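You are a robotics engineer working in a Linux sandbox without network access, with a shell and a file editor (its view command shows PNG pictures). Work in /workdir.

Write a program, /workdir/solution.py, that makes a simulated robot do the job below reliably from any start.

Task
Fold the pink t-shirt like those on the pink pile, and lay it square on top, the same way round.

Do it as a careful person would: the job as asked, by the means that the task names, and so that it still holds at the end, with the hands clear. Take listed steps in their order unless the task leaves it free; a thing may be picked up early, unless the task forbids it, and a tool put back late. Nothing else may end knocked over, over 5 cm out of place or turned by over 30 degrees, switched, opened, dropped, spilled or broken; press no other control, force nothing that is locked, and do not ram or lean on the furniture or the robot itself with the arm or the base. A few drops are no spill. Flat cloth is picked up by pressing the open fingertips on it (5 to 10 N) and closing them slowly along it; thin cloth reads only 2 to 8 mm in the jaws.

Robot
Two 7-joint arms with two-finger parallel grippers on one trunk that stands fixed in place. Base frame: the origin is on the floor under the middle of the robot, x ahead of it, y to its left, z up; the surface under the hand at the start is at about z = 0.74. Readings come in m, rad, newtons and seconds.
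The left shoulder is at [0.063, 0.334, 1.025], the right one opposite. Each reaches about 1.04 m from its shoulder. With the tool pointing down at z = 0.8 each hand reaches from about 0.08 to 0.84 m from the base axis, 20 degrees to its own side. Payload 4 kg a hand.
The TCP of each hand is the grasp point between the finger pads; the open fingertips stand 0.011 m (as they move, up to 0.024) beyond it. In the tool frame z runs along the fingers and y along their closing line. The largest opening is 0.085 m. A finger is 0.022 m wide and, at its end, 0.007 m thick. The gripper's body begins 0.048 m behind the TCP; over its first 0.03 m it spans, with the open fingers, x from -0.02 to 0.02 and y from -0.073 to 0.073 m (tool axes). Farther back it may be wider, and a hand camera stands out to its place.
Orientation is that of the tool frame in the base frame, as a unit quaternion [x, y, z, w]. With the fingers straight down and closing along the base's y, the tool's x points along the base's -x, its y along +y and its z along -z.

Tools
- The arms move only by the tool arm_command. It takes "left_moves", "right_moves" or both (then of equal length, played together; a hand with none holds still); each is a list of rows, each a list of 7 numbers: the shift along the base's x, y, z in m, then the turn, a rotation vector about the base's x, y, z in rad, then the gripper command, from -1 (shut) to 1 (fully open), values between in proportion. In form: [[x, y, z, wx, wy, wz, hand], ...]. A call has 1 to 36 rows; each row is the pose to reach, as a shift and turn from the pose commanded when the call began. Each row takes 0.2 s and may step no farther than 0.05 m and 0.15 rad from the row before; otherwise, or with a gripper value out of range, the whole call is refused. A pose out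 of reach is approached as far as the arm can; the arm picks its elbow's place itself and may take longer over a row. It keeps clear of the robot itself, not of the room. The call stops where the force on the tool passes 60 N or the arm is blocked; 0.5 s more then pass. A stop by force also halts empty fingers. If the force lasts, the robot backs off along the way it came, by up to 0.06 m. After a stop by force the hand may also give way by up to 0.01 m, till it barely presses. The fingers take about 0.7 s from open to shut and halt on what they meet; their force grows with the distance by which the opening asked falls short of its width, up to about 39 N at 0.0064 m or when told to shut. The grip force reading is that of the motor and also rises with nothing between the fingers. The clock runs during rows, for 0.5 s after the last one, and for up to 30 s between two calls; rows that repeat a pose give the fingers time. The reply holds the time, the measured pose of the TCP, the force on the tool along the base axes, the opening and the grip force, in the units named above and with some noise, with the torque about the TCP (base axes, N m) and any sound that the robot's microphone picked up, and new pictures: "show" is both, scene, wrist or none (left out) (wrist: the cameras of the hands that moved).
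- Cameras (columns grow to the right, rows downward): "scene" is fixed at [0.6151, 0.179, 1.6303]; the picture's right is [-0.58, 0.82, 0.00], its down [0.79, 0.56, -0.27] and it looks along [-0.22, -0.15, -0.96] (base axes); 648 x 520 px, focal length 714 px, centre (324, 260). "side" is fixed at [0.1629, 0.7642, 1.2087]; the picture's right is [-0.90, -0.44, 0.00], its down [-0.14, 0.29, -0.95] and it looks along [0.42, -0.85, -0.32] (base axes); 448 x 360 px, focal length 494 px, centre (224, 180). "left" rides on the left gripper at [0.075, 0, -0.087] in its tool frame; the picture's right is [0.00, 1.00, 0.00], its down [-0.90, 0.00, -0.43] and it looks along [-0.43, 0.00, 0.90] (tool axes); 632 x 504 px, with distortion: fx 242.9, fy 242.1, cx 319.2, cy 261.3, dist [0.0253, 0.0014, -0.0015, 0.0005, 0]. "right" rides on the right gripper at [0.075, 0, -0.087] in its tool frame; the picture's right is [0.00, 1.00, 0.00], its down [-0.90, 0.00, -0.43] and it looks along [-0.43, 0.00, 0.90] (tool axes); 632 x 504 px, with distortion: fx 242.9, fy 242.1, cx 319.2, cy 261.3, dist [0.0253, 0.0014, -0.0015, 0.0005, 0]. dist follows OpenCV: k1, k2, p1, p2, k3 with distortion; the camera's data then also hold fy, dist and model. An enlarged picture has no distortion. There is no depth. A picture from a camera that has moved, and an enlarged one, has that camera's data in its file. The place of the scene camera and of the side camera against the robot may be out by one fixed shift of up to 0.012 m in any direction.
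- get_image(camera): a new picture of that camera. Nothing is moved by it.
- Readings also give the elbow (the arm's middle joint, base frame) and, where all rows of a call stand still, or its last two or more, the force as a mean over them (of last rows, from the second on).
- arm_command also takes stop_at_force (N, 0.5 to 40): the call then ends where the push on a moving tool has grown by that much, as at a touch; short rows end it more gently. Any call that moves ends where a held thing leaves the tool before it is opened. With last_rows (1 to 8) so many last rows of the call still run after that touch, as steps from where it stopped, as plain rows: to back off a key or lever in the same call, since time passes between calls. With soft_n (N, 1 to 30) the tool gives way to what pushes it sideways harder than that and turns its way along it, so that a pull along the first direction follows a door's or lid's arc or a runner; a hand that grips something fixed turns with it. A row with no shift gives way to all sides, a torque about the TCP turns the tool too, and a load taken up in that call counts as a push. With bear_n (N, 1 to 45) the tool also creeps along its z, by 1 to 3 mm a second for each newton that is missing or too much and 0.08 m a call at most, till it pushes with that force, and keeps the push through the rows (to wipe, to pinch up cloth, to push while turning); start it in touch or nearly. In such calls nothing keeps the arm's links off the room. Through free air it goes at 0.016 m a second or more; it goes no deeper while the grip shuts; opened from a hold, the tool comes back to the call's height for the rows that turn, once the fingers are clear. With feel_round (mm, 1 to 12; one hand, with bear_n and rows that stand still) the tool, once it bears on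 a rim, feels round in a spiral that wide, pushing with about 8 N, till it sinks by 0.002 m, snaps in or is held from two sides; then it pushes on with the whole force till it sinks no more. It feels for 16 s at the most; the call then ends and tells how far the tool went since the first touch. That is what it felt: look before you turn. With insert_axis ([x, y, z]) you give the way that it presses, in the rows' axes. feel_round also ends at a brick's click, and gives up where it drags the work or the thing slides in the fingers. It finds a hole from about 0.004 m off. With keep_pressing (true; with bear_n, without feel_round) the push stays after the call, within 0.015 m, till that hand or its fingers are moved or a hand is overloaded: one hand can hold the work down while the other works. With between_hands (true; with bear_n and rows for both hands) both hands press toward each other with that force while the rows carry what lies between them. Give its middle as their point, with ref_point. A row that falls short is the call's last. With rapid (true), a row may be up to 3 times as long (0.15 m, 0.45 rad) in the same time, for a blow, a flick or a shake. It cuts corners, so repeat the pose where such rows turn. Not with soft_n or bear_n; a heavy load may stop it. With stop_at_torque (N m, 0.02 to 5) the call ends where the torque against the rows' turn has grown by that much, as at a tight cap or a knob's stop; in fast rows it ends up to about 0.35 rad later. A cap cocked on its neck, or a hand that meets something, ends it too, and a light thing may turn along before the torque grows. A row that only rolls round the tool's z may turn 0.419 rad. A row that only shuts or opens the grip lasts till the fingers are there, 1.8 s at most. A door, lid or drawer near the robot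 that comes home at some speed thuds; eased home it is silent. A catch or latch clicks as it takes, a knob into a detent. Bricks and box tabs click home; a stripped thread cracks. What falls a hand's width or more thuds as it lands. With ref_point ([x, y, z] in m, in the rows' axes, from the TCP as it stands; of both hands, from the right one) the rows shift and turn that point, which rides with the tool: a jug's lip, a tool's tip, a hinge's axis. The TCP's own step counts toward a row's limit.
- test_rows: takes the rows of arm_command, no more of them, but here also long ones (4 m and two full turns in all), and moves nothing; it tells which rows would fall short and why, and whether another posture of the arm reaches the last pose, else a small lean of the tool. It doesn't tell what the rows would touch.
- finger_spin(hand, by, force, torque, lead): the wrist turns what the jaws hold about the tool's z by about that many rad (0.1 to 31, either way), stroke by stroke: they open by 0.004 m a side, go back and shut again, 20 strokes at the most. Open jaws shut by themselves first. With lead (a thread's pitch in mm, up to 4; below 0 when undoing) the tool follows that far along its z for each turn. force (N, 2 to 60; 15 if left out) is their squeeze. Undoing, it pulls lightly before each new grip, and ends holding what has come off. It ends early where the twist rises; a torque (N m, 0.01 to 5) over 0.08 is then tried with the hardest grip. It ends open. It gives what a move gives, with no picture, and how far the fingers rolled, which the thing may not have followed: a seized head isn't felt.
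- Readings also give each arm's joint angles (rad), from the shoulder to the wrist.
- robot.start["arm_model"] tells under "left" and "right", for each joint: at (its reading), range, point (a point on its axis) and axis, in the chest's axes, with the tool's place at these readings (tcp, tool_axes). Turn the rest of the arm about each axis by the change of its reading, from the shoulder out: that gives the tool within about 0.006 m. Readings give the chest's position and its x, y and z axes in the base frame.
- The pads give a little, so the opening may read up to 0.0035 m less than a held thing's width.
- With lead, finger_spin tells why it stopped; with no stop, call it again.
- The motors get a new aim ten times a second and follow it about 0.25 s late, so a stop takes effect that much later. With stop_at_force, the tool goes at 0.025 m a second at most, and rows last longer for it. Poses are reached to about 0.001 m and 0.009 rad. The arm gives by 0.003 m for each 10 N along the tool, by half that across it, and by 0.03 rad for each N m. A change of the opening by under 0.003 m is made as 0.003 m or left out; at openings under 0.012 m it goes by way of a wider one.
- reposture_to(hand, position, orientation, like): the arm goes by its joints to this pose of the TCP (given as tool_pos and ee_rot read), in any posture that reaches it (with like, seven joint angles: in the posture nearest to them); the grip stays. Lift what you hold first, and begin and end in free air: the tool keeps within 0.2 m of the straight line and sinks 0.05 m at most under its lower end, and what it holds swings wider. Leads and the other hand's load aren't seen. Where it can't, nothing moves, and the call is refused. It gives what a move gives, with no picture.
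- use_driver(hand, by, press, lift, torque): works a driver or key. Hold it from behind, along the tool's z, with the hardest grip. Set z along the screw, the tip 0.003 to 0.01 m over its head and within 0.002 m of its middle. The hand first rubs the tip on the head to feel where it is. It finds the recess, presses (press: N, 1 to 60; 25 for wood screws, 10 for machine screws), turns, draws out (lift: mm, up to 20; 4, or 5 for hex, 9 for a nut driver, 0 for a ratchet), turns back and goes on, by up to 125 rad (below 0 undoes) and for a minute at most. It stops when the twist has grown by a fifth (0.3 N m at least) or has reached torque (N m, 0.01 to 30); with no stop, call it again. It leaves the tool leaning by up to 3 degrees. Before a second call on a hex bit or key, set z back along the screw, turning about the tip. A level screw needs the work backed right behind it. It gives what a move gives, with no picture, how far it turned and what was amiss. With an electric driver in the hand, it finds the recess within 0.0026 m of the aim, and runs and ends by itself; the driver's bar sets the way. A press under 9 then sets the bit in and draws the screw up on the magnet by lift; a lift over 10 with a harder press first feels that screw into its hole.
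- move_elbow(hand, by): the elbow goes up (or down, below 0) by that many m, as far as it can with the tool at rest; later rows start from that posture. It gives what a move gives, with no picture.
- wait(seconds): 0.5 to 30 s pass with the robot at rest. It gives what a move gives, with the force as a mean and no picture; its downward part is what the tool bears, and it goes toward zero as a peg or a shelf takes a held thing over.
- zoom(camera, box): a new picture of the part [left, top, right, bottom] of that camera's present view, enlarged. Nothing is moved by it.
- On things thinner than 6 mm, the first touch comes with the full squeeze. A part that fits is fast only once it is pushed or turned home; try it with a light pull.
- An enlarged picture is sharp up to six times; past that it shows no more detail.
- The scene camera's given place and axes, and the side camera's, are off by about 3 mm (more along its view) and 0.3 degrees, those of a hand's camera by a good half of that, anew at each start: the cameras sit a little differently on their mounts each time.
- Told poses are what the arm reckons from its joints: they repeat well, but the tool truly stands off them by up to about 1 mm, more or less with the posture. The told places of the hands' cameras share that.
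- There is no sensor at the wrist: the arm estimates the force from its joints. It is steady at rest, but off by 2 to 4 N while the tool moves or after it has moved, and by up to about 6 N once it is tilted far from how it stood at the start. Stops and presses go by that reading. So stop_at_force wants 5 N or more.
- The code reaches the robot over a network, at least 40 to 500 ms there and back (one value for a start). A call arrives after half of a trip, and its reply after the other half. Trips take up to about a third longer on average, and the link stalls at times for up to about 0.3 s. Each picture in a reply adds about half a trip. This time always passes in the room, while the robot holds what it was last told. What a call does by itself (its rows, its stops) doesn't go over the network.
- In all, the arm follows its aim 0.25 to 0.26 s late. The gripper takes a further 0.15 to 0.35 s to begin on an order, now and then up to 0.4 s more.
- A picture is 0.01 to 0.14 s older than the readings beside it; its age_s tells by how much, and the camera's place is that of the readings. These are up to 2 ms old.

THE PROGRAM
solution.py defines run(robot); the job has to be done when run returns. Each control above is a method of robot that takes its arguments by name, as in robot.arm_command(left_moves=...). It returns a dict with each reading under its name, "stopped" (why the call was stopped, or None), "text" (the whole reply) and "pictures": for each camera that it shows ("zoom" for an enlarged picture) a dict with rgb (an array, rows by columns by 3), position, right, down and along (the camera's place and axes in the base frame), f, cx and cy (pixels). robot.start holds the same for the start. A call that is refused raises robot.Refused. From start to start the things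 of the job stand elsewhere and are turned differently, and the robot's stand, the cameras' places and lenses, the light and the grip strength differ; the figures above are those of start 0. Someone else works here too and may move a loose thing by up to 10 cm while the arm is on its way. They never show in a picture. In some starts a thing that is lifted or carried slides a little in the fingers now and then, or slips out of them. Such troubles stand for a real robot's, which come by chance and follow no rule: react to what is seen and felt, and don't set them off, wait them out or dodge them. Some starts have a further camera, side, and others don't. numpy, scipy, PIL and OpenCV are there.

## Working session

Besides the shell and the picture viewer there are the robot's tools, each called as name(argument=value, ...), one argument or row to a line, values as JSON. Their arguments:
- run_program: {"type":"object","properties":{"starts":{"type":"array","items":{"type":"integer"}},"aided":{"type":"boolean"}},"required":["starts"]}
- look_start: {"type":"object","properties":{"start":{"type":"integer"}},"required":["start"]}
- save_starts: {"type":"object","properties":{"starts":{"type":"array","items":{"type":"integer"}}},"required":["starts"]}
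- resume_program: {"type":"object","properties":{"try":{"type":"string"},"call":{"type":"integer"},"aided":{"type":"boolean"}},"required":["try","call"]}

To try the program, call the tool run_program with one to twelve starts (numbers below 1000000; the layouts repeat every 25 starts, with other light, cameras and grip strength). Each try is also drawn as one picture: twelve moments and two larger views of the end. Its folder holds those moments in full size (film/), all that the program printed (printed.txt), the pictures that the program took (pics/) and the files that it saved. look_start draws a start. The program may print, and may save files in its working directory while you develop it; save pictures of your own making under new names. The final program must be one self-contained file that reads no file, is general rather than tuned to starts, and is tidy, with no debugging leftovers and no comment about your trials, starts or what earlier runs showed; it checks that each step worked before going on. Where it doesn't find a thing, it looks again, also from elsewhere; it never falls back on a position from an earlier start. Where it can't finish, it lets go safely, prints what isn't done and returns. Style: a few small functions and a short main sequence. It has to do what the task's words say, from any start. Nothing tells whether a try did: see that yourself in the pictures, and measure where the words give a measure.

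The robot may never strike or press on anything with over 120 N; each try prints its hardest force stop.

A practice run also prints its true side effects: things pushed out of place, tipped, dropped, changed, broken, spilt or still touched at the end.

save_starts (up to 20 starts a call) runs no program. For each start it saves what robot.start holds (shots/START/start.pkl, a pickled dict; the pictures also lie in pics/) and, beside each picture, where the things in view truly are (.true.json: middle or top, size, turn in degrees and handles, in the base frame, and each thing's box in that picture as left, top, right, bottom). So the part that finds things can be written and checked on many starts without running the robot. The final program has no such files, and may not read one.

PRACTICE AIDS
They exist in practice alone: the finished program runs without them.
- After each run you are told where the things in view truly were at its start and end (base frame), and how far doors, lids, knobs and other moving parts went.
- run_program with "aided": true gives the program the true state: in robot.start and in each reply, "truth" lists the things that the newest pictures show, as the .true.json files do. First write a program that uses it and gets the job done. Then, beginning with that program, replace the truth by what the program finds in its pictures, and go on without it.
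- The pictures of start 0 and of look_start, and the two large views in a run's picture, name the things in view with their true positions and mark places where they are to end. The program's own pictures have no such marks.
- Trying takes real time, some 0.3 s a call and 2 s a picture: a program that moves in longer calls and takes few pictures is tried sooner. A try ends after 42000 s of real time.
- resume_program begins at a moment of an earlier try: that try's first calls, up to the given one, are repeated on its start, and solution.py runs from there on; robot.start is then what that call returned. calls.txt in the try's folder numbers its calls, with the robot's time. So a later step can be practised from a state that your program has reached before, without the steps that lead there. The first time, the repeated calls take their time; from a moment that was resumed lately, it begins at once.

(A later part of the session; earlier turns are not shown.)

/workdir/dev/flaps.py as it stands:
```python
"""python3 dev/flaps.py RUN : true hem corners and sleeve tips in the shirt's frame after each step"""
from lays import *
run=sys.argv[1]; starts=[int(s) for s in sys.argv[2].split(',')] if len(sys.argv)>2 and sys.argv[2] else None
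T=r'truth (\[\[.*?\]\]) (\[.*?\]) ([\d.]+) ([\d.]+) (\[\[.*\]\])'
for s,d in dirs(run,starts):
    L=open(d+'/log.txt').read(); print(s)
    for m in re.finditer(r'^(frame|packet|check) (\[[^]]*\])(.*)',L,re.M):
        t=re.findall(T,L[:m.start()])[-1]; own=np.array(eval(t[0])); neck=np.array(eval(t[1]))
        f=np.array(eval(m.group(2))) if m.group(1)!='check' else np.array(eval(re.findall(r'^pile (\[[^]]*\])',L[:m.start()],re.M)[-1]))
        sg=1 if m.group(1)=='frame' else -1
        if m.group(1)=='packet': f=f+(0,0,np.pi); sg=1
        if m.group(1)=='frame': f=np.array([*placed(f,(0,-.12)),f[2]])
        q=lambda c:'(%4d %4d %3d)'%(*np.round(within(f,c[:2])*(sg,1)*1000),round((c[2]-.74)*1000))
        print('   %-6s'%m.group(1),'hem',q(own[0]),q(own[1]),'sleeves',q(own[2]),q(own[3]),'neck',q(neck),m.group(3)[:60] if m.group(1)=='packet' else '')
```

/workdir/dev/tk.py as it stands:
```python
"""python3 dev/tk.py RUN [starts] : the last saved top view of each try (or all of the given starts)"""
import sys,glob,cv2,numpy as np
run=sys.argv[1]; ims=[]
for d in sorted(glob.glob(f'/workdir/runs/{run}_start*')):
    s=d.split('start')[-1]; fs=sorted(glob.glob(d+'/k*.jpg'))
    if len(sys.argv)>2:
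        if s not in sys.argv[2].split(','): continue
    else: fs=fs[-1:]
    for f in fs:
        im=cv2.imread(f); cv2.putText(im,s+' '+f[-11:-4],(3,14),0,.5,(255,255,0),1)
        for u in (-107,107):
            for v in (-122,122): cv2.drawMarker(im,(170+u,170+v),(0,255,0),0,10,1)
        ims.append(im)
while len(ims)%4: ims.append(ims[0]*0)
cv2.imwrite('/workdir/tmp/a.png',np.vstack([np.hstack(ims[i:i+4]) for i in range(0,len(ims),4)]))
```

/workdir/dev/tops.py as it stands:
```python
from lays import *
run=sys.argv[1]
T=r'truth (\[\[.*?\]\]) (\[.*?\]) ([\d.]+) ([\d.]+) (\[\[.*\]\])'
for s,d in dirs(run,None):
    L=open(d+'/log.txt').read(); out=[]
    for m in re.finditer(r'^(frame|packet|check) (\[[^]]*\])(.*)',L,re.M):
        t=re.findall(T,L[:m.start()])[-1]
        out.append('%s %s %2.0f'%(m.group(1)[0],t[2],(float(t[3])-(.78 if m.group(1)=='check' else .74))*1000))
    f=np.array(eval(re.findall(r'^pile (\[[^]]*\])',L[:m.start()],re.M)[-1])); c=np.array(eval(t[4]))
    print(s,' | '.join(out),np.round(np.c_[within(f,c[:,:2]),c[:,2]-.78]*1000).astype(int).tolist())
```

```bash
cd /workdir/dev && python3 flaps.py 019 2>&1 | grep -v frame | cut -c1-150; python3 tops.py 019 | sed 's/.*| c/c/'; python3 tk.py 019 216,220,221
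```

```text
202
   packet hem (  34  131   2) ( -23  118   2) sleeves (  60  -15  10) ( -31  -26  18) neck (   1   87   2)  [0.194, 0.25] 0.923
   packet hem (  42  126   2) ( -24  115   2) sleeves (  61  -15  11) ( -29  -26  19) neck (   2   86   2)  [0.191, 0.252] 0.921
   check  hem (  92  122  42) ( -59  112  50) sleeves (  46   24  49) ( -31   54  55) neck (  -9  110  46) 
   check  hem (  84  122  42) ( -61  111  50) sleeves (  44   24  49) ( -32   54  55) neck ( -11  110  46) 
206
   packet hem (  34  123   6) ( -37  118   5) sleeves (  71    2  15) ( -34  -18  17) neck (  -7   84   2)  [0.195, 0.247] 0.889
   packet hem (  36  121   2) ( -42  115   4) sleeves (  70    1  16) ( -35  -17  17) neck (  -7   85   2)  [0.191, 0.247] 0.9
   check  hem (  63  119  51) ( -82  121  47) sleeves (  55   27  58) ( -22   50  60) neck (  -4  102  55) 
   check  hem (  63  119  50) ( -77  122  49) sleeves (  55   27  58) ( -21   50  61) neck (  -3  102  52) 
208
   packet hem (  21  127   3) ( -16  115   2) sleeves (  21    2  17) ( -21  -43   7) neck (  -8   92   2)  [0.193, 0.249] 0.911
   packet hem (  31  123   2) ( -11  112   2) sleeves (  23    1  16) ( -22  -40   7) neck (  -1   96   2)  [0.196, 0.24] 0.907
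   check  hem (  71  119  43) ( -53  116  45) sleeves (  17   46  47) ( -32   19  61) neck ( -10  113  44) 
   check  hem (  64  119  42) ( -53  116  45) sleeves (  17   46  46) ( -32   19  61) neck ( -11  113  43) 
209
   packet hem (  12  129   2) ( -62  107   5) sleeves (  69   -1  15) ( -27  -13   8) neck (  -3   91   2)  [0.189, 0.247] 0.896
   packet hem (  18  125   2) ( -57  106   5) sleeves (  70   -7  17) ( -24  -13   8) neck (   0   90   2)  [0.189, 0.245] 0.894
   check  hem (  64  134  44) ( -89   98  55) sleeves (  59   29  51) ( -12   43  52) neck (  -3  111  49) 
210
   packet hem (  15  124   3) ( -20  113   2) sleeves (  63    9  18) ( -36   -7  17) neck (   1   90   3)  [0.195, 0.248] 0.899
   packet hem (  17  121   3) ( -21  109   4) sleeves (  59    6  17) ( -41   -5  17) neck (  -2   92   2)  [0.196, 0.243] 0.885
   check  hem (  51  118  51) ( -49  112  48) sleeves (  52   36  54) ( -43   38  57) neck (   4  114  49) 
216
   packet hem (  27  124   4) (  -6  123   4) sleeves (  67   23  19) (   0   -9  19) neck ( -16  108   2)  [0.188, 0.239] 0.933
   packet hem (  28  116   6) ( -11  118   5) sleeves (  63   14  22) (  -5  -12  19) neck ( -21  106   2)  [0.189, 0.24] 0.923
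   packet hem (  17  122   3) ( -21  118   2) sleeves (  74   -3  16) ( -38  -13  19) neck (  -1   93   2)  [0.183, 0.245] 0.927
   packet hem (  15  115   3) ( -26  113   2) sleeves (  72   -6  16) ( -42  -16  19) neck (  -5   92   2)  [0.184, 0.242] 0.934
   check  hem ( 130   78   2) ( -97  100  45) sleeves (   5   45  46) (  19  125  15) neck (-115  115  50) 
   packet hem (  23  128   2) ( -12  117   2) sleeves ( -14   22   8) ( -56    5  17) neck (   6  101   2)  [0.193, 0.245] 0.92
   packet hem (  26  127   2) ( -12  114   2) sleeves ( -13   22   9) ( -54    3  16) neck (   8  100   2)  [0.192, 0.244] 0.923
   check  hem (  76  113  48) ( -62  118  45) sleeves (  19   57  57) ( -57   44  56) neck (  -7  116  43) 
   check  hem (  74  112  49) ( -62  119  45) sleeves (  19   57  58) ( -57   44  56) neck (  -7  116  43) 
   check  hem (  74  112  49) ( -56  119  47) sleeves (  19   57  57) ( -56   45  55) neck (  -6  116  43) 
218
   packet hem (  54  112  26) ( -33  120   2) sleeves (  67   -4  16) ( -11  -26   9) neck (  -5   89   2)  [0.191, 0.244] 0.871
   packet hem (  52  112  26) ( -27  120   2) sleeves (  65   -4  18) ( -12  -24  10) neck (  -6   91   2)  [0.191, 0.233] 0.89
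   check  hem (  62  111  46) ( -50  109  49) sleeves (  54   25  52) (  -9   20  52) neck ( -11  112  49) 
220
   packet hem (  14  127   2) ( -41   41  10) sleeves (  61    8  13) (   7  -34   7) neck ( -20   79   2)  [0.196, 0.256] 0.833
   packet hem (  18  125   2) ( -39   47  10) sleeves (  64   10  16) (   8  -29   7) neck ( -18   86   2)  [0.196, 0.244] 0.853
   check  hem (  47  122  43) ( -36  110  53) sleeves (  62   45  59) (  -9   13  56) neck ( -19  107  56) 
   packet hem (   8  117   2) ( -14  116   2) sleeves (  70   -7  16) (  -9   21  16) neck (  -8   81   2)  [0.186, 0.249] 0.908
   packet hem (  12  117   2) ( -11  119   2) sleeves (  71   -7  14) (  -9   24  15) neck (  -9   84   1)  [0.186, 0.244] 0.927
   check  hem (  58  109  47) ( -29  122  50) sleeves (  77   14  56) ( -10   40  70) neck (   4   99  57) 
221
   packet hem (  43  121   2) ( -32   96   4) sleeves (  66   15  17) ( -32    2  17) neck (  -8   96   2)  [0.201, 0.241] 0.87
   packet hem (  37  121   2) ( -37   98   4) sleeves (  61   14  18) ( -36    4  17) neck ( -11   99   2)  [0.202, 0.24] 0.869
   check  hem (  74  113  46) ( -97   89  60) sleeves (  45   48  53) ( -52   34  58) neck ( -14  116  44) 
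   check  hem (  71  114  47) ( -97   89  60) sleeves (  44   47  53) ( -52   34  58) neck ( -14  116  44) 
222
   packet hem (  13  102   2) ( -23  123   2) sleeves (  72   -2  15) ( -19  -25   9) neck (  -3   86   2)  [0.186, 0.248] 0.945
   packet hem (  16  103   2) ( -22  122   2) sleeves (  73   -2  16) ( -17  -23  10) neck (  -2   88   2)  [0.193, 0.24] 0.939
   check  hem (  85  130  62) ( -74  117  50) sleeves (  43   33  49) ( -22   66  48) neck ( -12  110  48) 
   check  hem (  77  130  58) ( -74  117  50) sleeves (  43   33  49) ( -23   65  47) neck ( -13  110  48) 
   check  hem (  89  124  59) ( -63  117  49) sleeves (  49   30  49) ( -15   65  47) neck (  -3  109  48) 
223
   packet hem (  46  123  22) ( -65   89  10) sleeves (  58    4  19) ( -20   -9  16) neck (  -6   96   2)  [0.196, 0.252] 0.866
   packet hem (  46  121  20) ( -67   87  10) sleeves (  58    3  20) ( -20   -7  16) neck (  -5   98   2)  [0.2, 0.25] 0.853
   check  hem (  78  110  50) ( -95   62  59) sleeves (  69   18  53) ( -23   27  62) neck (   4  115  41) 
   check  hem (  63  105  50) ( -96   63  59) sleeves (  68   19  52) ( -23   27  62) neck (   2  116  41) 
224
   packet hem (   1  124   2) ( -58  122   3) sleeves (  53    5  20) ( -26   -9  17) neck (  -6   89   2)  [0.2, 0.243] 0.883
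   packet hem (   6  122   4) ( -53  122   3) sleeves (  55    3  20) ( -25   -9  18) neck (  -1   90   2)  [0.197, 0.243] 0.871
   check  hem (  74  121  50) ( -86  112  49) sleeves (  65   24  50) ( -29   27  58) neck (   9  106  54) 
   check  hem (  69  122  48) ( -87  112  49) sleeves (  63   25  51) ( -29   27  58) neck (   8  106  50) 
c 0.27 42 [[-87, -108, 18], [93, -117, 26], [108, 100, 4], [-103, 111, 7]]
c 0.27 41 [[90, -111, 30], [94, 110, 10], [-88, 119, 8], [-86, -113, 17]]
c 0.26 38 [[93, -109, 22], [113, 110, 21], [-100, 110, 12], [-82, -106, 12]]
c 0.27 37 [[-76, -113, 15], [89, -114, 18], [108, 98, 8], [-96, 125, 2]]
c 0.27 34 [[-87, -109, 18], [90, -112, 23], [100, 107, 18], [-109, 103, 16]]
c 0.27 39 [[-94, -108, 20], [84, -111, 22], [106, 103, 17], [-94, 113, 25]]
c 0.26 37 [[94, -117, 20], [96, 111, 21], [-91, 102, 26], [-83, -107, 16]]
c 0.25 42 [[-86, -119, 22], [88, -107, 19], [81, 115, 7], [-104, 103, 9]]
c 0.26 40 [[-81, -106, 15], [95, -106, 21], [116, 107, 12], [-87, 106, 26]]
c 0.27 39 [[-81, -114, 23], [95, -115, 24], [100, 104, -2], [-99, 119, 18]]
c 0.26 44 [[94, -114, 16], [81, 120, 9], [-96, 108, 32], [-90, -104, 13]]
c 0.26 39 [[-96, -108, 15], [80, -114, 18], [95, 106, 13], [-107, 112, 4]]
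```

View /workdir/tmp/a.png

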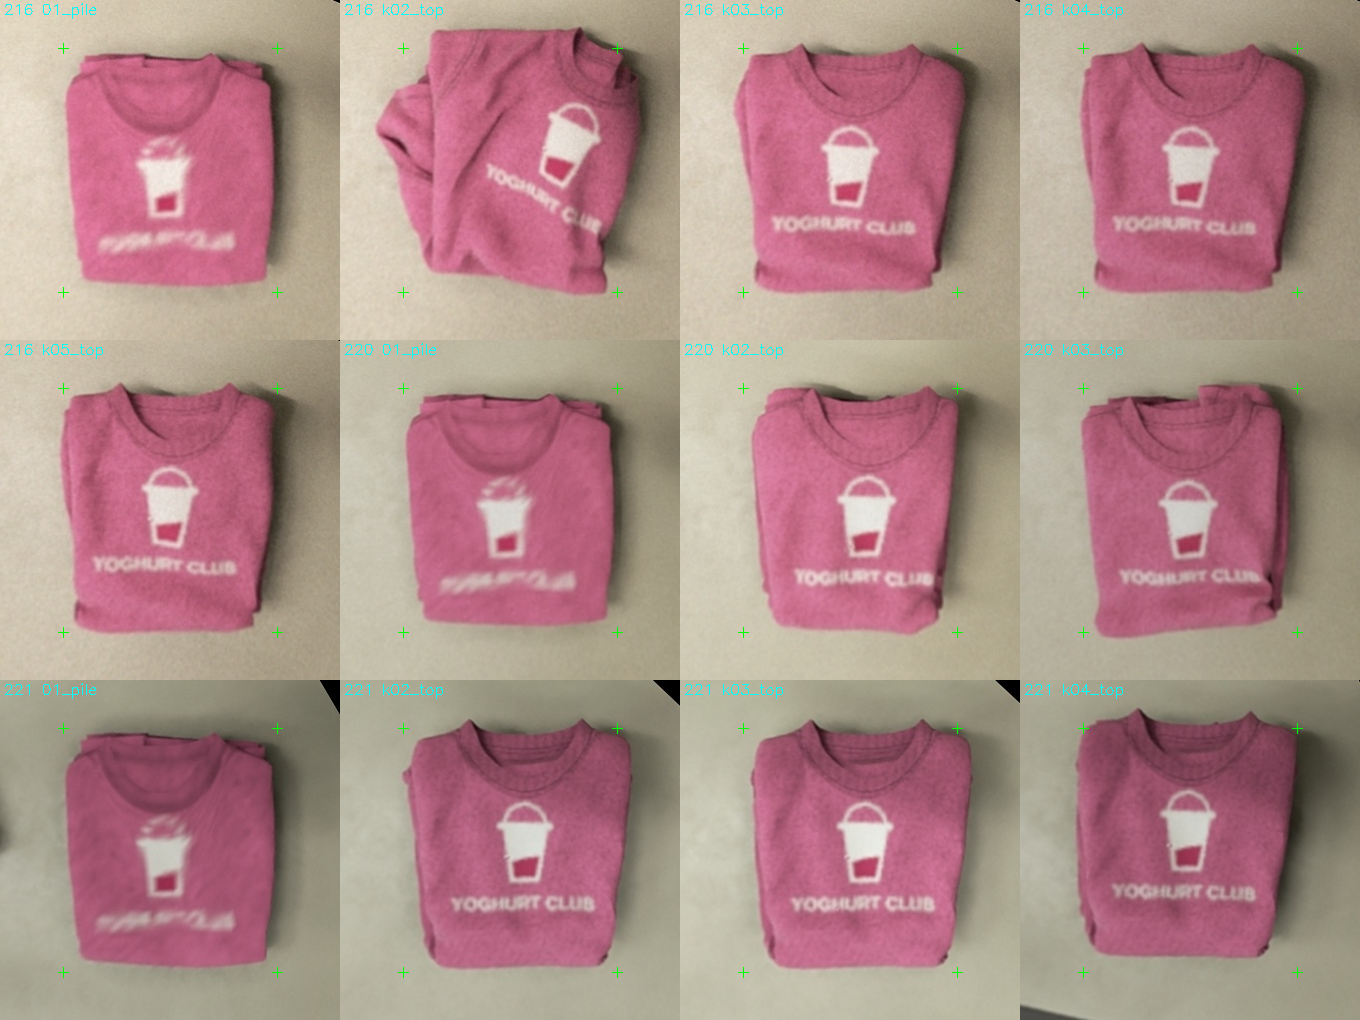

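```bash
cd /workdir && for s in 218 221 208; do echo == $s; grep -E "^(push|returned|pile|   truth \[0)" runs/019_start$s/log.txt | cut -c1-100; grep -A3 "^push" runs/019_start$s/log.txt | grep -E "^#" | grep -v rapid | cut -c1-200; done; python3 - <<'EOF'
import json,glob
for s in (221,21,104,4):
  T=[t for f in glob.glob(f'/workdir/shots/{s}/pics/*.true.json') for t in json.load(open(f))['things'] if 'folded' in t['name']]
  print(s,{(tuple(t['centre']),t.get('yaw')) for t in T})
EOF
```

```text
== 218
   truth [0.649, -0.594, 0.771] -108.0
   truth [0.659, -0.593, 0.75] -111.0
pile [0.652, -0.596, -0.322, 0.775] table [0.334, -0.848] [1.126, 0.452]
pile [0.652, -0.596, -0.322, 0.775]
push [-0.023, 0.289]
   truth [0.636, -0.307, 0.771] -109.0
   truth [0.643, -0.315, 0.75] -110.0
pile [0.638, -0.307, -0.356, 0.775]
pile [0.639, -0.309, -0.322, 0.775]
push [0.013, -0.287]
   truth [0.629, -0.563, 0.771] -113.0
   truth [0.636, -0.564, 0.75] -113.0
returned [-0.022, 0.027]
push [-0.001, -0.026]
   truth [0.626, -0.571, 0.771] -115.0
   truth [0.633, -0.569, 0.75] -116.0
returned [-0.027, 0.018]
push [-0.001, -0.016]
   truth [0.625, -0.572, 0.771] -116.0
   truth [0.632, -0.571, 0.75] -116.0
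returned [-0.028, 0.015]
#83 t=161.9 real=1419 rows=4 | r:[0.6683, -0.7412, 0.7563] F[-1.4, 0.9, -0.6] w0.0848 e[0.44, -0.49, 1.12] q [-0.4, 1.3, 0.5, 0.5, -0.2, 1.3, -1.4] 
#84 t=166.5 real=1425 rows=19 | r:[0.6419, -0.4635, 0.7539] F[-1.1, 0.8, -0.2] w0.0848 e[0.41, -0.36, 1.25] q [-0.1, 1.0, 0.3, 1.3, -0.4, 0.9, -1.4] 
#124 t=266.7 real=2351 rows=4 | r:[0.6376, -0.1373, 0.7604] F[-2.0, 0.4, -1.4] w0.0852 e[0.45, -0.2, 1.09] q [0.3, 1.4, -0.8, 0.5, 1.1, 1.8, 0.5] 
#125 t=271.1 real=2396 rows=19 | r:[0.6497, -0.4245, 0.7614] F[-0.2, 0.8, -1.8] w0.0852 e[0.45, -0.42, 1.16] q [-0.2, 1.3, -0.8, 1.0, 1.2, 1.5, 0.7] 
#131 t=281.0 real=2403 rows=4 | r:[0.6422, -0.3967, 0.7619] F[-1.7, 0.7, -0.9] w0.0852 e[0.45, -0.41, 1.15] q [-0.2, 1.3, -0.8, 1.0, 1.1, 1.6, 0.6] 
#132 t=283.0 real=2413 rows=6 | r:[0.6412, -0.4229, 0.762] F[-2.1, -0.3, -0.3] w0.0852 e[0.45, -0.42, 1.16] q [-0.2, 1.3, -0.8, 1.0, 1.1, 1.6, 0.6] 
#138 t=292.3 real=2419 rows=4 | r:[0.6453, -0.406, 0.7609] F[-0.3, 0.7, -0.4] w0.0852 e[0.46, -0.41, 1.15] q [-0.2, 1.3, -0.8, 0.9, 1.1, 1.6, 0.6] 
#139 t=293.9 real=2426 rows=5 | r:[0.6437, -0.4225, 0.7611] F[-1.0, -0.2, -0.6] w0.0852 e[0.45, -0.42, 1.15] q [-0.2, 1.3, -0.8, 0.9, 1.1, 1.6, 0.6] 
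== 221
   truth [0.4, -0.796, 0.771] -81.0
   truth [0.412, -0.784, 0.75] -84.0
pile [0.402, -0.797, 0.124, 0.77] table [0.18, -1.09] [0.978, 0.202]
pile [0.402, -0.797, 0.122, 0.77]
push [0.058, 0.243]
   truth [0.437, -0.559, 0.771] -77.0
   truth [0.447, -0.557, 0.75] -80.0
pile [0.439, -0.56, 0.197, 0.77]
pile [0.439, -0.561, 0.214, 0.77]
push [-0.037, -0.236]
   truth [0.408, -0.775, 0.771] -79.0
   truth [0.424, -0.755, 0.75] -80.0
returned [0.009, 0.011]
#86 t=179.2 real=1430 rows=4 | r:[0.3658, -0.948, 0.7564] F[-0.5, 1.0, 0.2] w0.0852 e[0.28, -0.66, 1.16] q [-1.0, 1.2, 0.5, 0.7, -0.4, 1.3, -0.2] 
#87 t=183.2 real=1435 rows=17 | r:[0.4239, -0.7036, 0.7549] F[0.0, 2.4, -0.5] w0.0852 e[0.34, -0.5, 1.29] q [-0.5, 0.9, 0.4, 1.6, -0.5, 0.8, -0.3] 
#141 t=287.8 real=2449 rows=4 | r:[0.4579, -0.3915, 0.7614] F[0.4, 0.3, 1.6] w0.0852 e[0.31, -0.15, 1.31] q [0.6, 0.8, 0.6, 2.1, 0.3, 0.3, 1.3] 
#142 t=291.8 real=2481 rows=16 | r:[0.4212, -0.6277, 0.7618] F[-0.8, 0.2, 0.7] w0.0852 e[0.37, -0.33, 1.31] q [0.0, 0.8, 0.6, 2.2, 0.6, -0.1, 1.5] 
== 208
   truth [0.635, -0.353, 0.771] -97.0
   truth [0.644, -0.357, 0.75] -100.0
pile [0.637, -0.355, -0.165, 0.778] table [0.384, -0.7] [1.126, 0.602]
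pile [0.638, -0.355, -0.151, 0.778]
push [-0.007, 0.029]
   truth [0.632, -0.326, 0.771] -98.0
   truth [0.641, -0.336, 0.75] -100.0
pile [0.635, -0.327, -0.175, 0.778]
pile [0.635, -0.328, -0.165, 0.778]
push [0.003, -0.027]
   truth [0.631, -0.33, 0.771] -99.0
   truth [0.64, -0.341, 0.75] -101.0
returned [-0.006, 0.013]
#84 t=170.2 real=1489 rows=4 | r:[0.6752, -0.5078, 0.7537] F[-0.3, -0.9, 1.4] w0.0853 e[0.43, -0.38, 1.22] q [-0.1, 1.1, 0.4, 1.0, -0.4, 1.1, -1.2] 
#85 t=172.0 real=1491 rows=6 | r:[0.6677, -0.4777, 0.7535] F[-0.3, 1.1, 1.2] w0.0853 e[0.43, -0.36, 1.23] q [-0.1, 1.1, 0.4, 1.1, -0.4, 1.0, -1.2] 
#130 t=273.5 real=2231 rows=4 | r:[0.621, -0.1607, 0.762] F[-0.9, 0.3, 2.1] w0.0853 e[0.43, -0.2, 1.17] q [0.4, 1.2, -0.4, 0.9, 0.7, 1.5, 0.6] 
#131 t=275.2 real=2241 rows=6 | r:[0.6234, -0.1881, 0.761] F[-1.5, -0.3, 0.6] w0.0853 e[0.43, -0.22, 1.18] q [0.3, 1.2, -0.4, 0.9, 0.7, 1.5, 0.6] 
221 {((0.4, -0.796, 0.771), -81.0)}
21 {((0.4, -0.796, 0.771), -81.0), ((0.412, -0.784, 0.75), -84.0)}
104 {((0.616, -0.763, 0.771), -80.0), ((0.627, -0.751, 0.75), -83.0)}
4 {((0.628, -0.751, 0.75), -83.0), ((0.616, -0.763, 0.771), -80.0)}
```

```bash
cd /workdir && for s in 206 208 223 218 216 220 221 210 224 202 209 222; do echo -n "$s: "; grep -E "^(state|middle|fetch|shoulder|setback|frame|hem )" runs/019_start$s/log.txt | awk '{ if ($1=="state") printf "[e%s a%s h%s %s] ", $5,$6,$7,substr($8,1,1); else if ($1=="middle") printf "shake "; else if ($1=="frame") printf "f%s ", $5; else if ($1=="setback") printf "\n   SETBACK "; else printf "%s ", $1 }'; echo; done; cat dev/trans.py | head -30; cd dev; python3 trans.py 019 | tail -50
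```

```text
206: [e0.011 a0.035 h0.0 F] shake [e0.004 a0.119 h0.232 F] shoulder hem [e0.006 a0.168 h0.549 F] shoulder hem [e0.005 a0.17 h0.817 F] f0.006 f0.004 
208: [e0.011 a0.036 h0.0 F] shake [e0.005 a0.108 h0.146 F] shoulder hem [e0.005 a0.178 h0.78 F] f0.006 f0.004 
223: [e0.011 a0.035 h0.0 F] shake [e0.004 a0.112 h0.195 F] shoulder hem [e0.006 a0.173 h0.963 F] f0.006 f0.004 
218: [e0.011 a0.035 h0.0 F] shake [e0.005 a0.109 h0.122 F] shoulder hem [e0.006 a0.172 h0.988 F] f0.006 f0.002 
216: [e0.011 a0.036 h0.0 F] shake [e0.003 a0.116 h0.159 F] shoulder hem [e0.006 a0.175 h1.0 F] f0.007 f0.004 
   SETBACK [e0.01 a0.039 h0.0 F] shake [e0.009 a0.075 h0.0 F] shake [e0.01 a0.091 h0.0 T] shake [e0.009 a0.09 h0.354 F] shake [e0.009 a0.079 h0.171 F] shake [e0.005 a0.103 h0.0 F] shoulder hem [e0.006 a0.17 h1.0 F] f0.004 f0.004 
   SETBACK [e0.011 a0.045 h0.0 T] shake [e0.007 a0.105 h0.171 T] shake [e0.005 a0.116 h0.11 F] shoulder hem [e0.007 a0.172 h1.0 F] f0.007 f0.006 
220: [e0.011 a0.036 h0.0 F] shake [e0.005 a0.106 h0.122 F] shoulder hem [e0.005 a0.168 h0.707 F] f0.007 f0.006 
   SETBACK [e0.009 a0.073 h0.0 F] shake [e0.01 a0.1 h0.207 T] shake [e0.005 a0.117 h0.122 F] shoulder hem [e0.006 a0.17 h1.0 F] f0.005 f0.003 
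221: [e0.011 a0.037 h0.0 F] shake [e0.004 a0.115 h0.183 F] shoulder hem [e0.007 a0.167 h0.963 F] f0.007 f0.004 
210: [e0.011 a0.035 h0.0 F] shake [e0.006 a0.104 h0.098 F] shoulder hem [e0.006 a0.173 h1.0 F] f0.006 f0.004 
224: [e0.011 a0.035 h0.0 F] shake [e0.004 a0.11 h0.146 F] shoulder hem [e0.005 a0.168 h0.902 F] f0.006 f0.004 
202: [e0.011 a0.036 h0.0 F] shake [e0.004 a0.105 h0.085 F] shoulder hem [e0.005 a0.177 h1.0 F] f0.006 f0.005 
209: [e0.011 a0.036 h0.0 F] shake [e0.004 a0.11 h0.098 F] shoulder hem [e0.006 a0.172 h1.0 F] f0.005 f0.004 
222: [e0.011 a0.035 h0.0 F] shake [e0.004 a0.112 h0.146 F] shoulder hem [e0.005 a0.172 h1.0 F] f0.005 f0.003 
from lays import *
import collections
C=collections.defaultdict(list)
for run in sys.argv[1:]:
  for s,d in dirs(run,None):
    L=open(d+'/log.txt').read()
    for j,m in enumerate(re.finditer(r'^gap (\S+)',L,re.M)):
        rest=L[m.end():]; st=re.search(r'^state (\[.*?\]) (\S+) (\S+) (\S+) (\S+)',rest,re.M)
        if not st or 'setback' in rest[:st.start()].replace('setback the t-shirt would not',''): continue
        t=re.findall(r'truth (\[\[.*?\]\]) (\[.*?\])',rest[:st.start()]); h=re.findall(r'rows=1 \| l:(\[.*?\]).*\| r:(\[.*?\])',rest[:st.start()])
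        if not t or not h: continue
        own=np.array([*eval(t[0][0]),eval(t[0][1])])[:,:2]
        who=[]
        for p in h[0]:
            dd=np.linalg.norm(own-eval(p)[:2],axis=1); who.append('0123N'[np.argmin(dd)] if dd.min()<.09 else '?')
        ok=float(st.group(2))<=.0075 and float(st.group(3))>.078
        C[''.join(who)].append((('F' if st.group(5)=='True' else 'B') if ok else '-')+('' if j==0 else "'"))
for k,v in sorted(C.items()): print(k,' '.join(v))
13 -' B' B'
20 B B B B B B B' B B B B B B
31 -' -' F'
?3 -'
N1 -'
```

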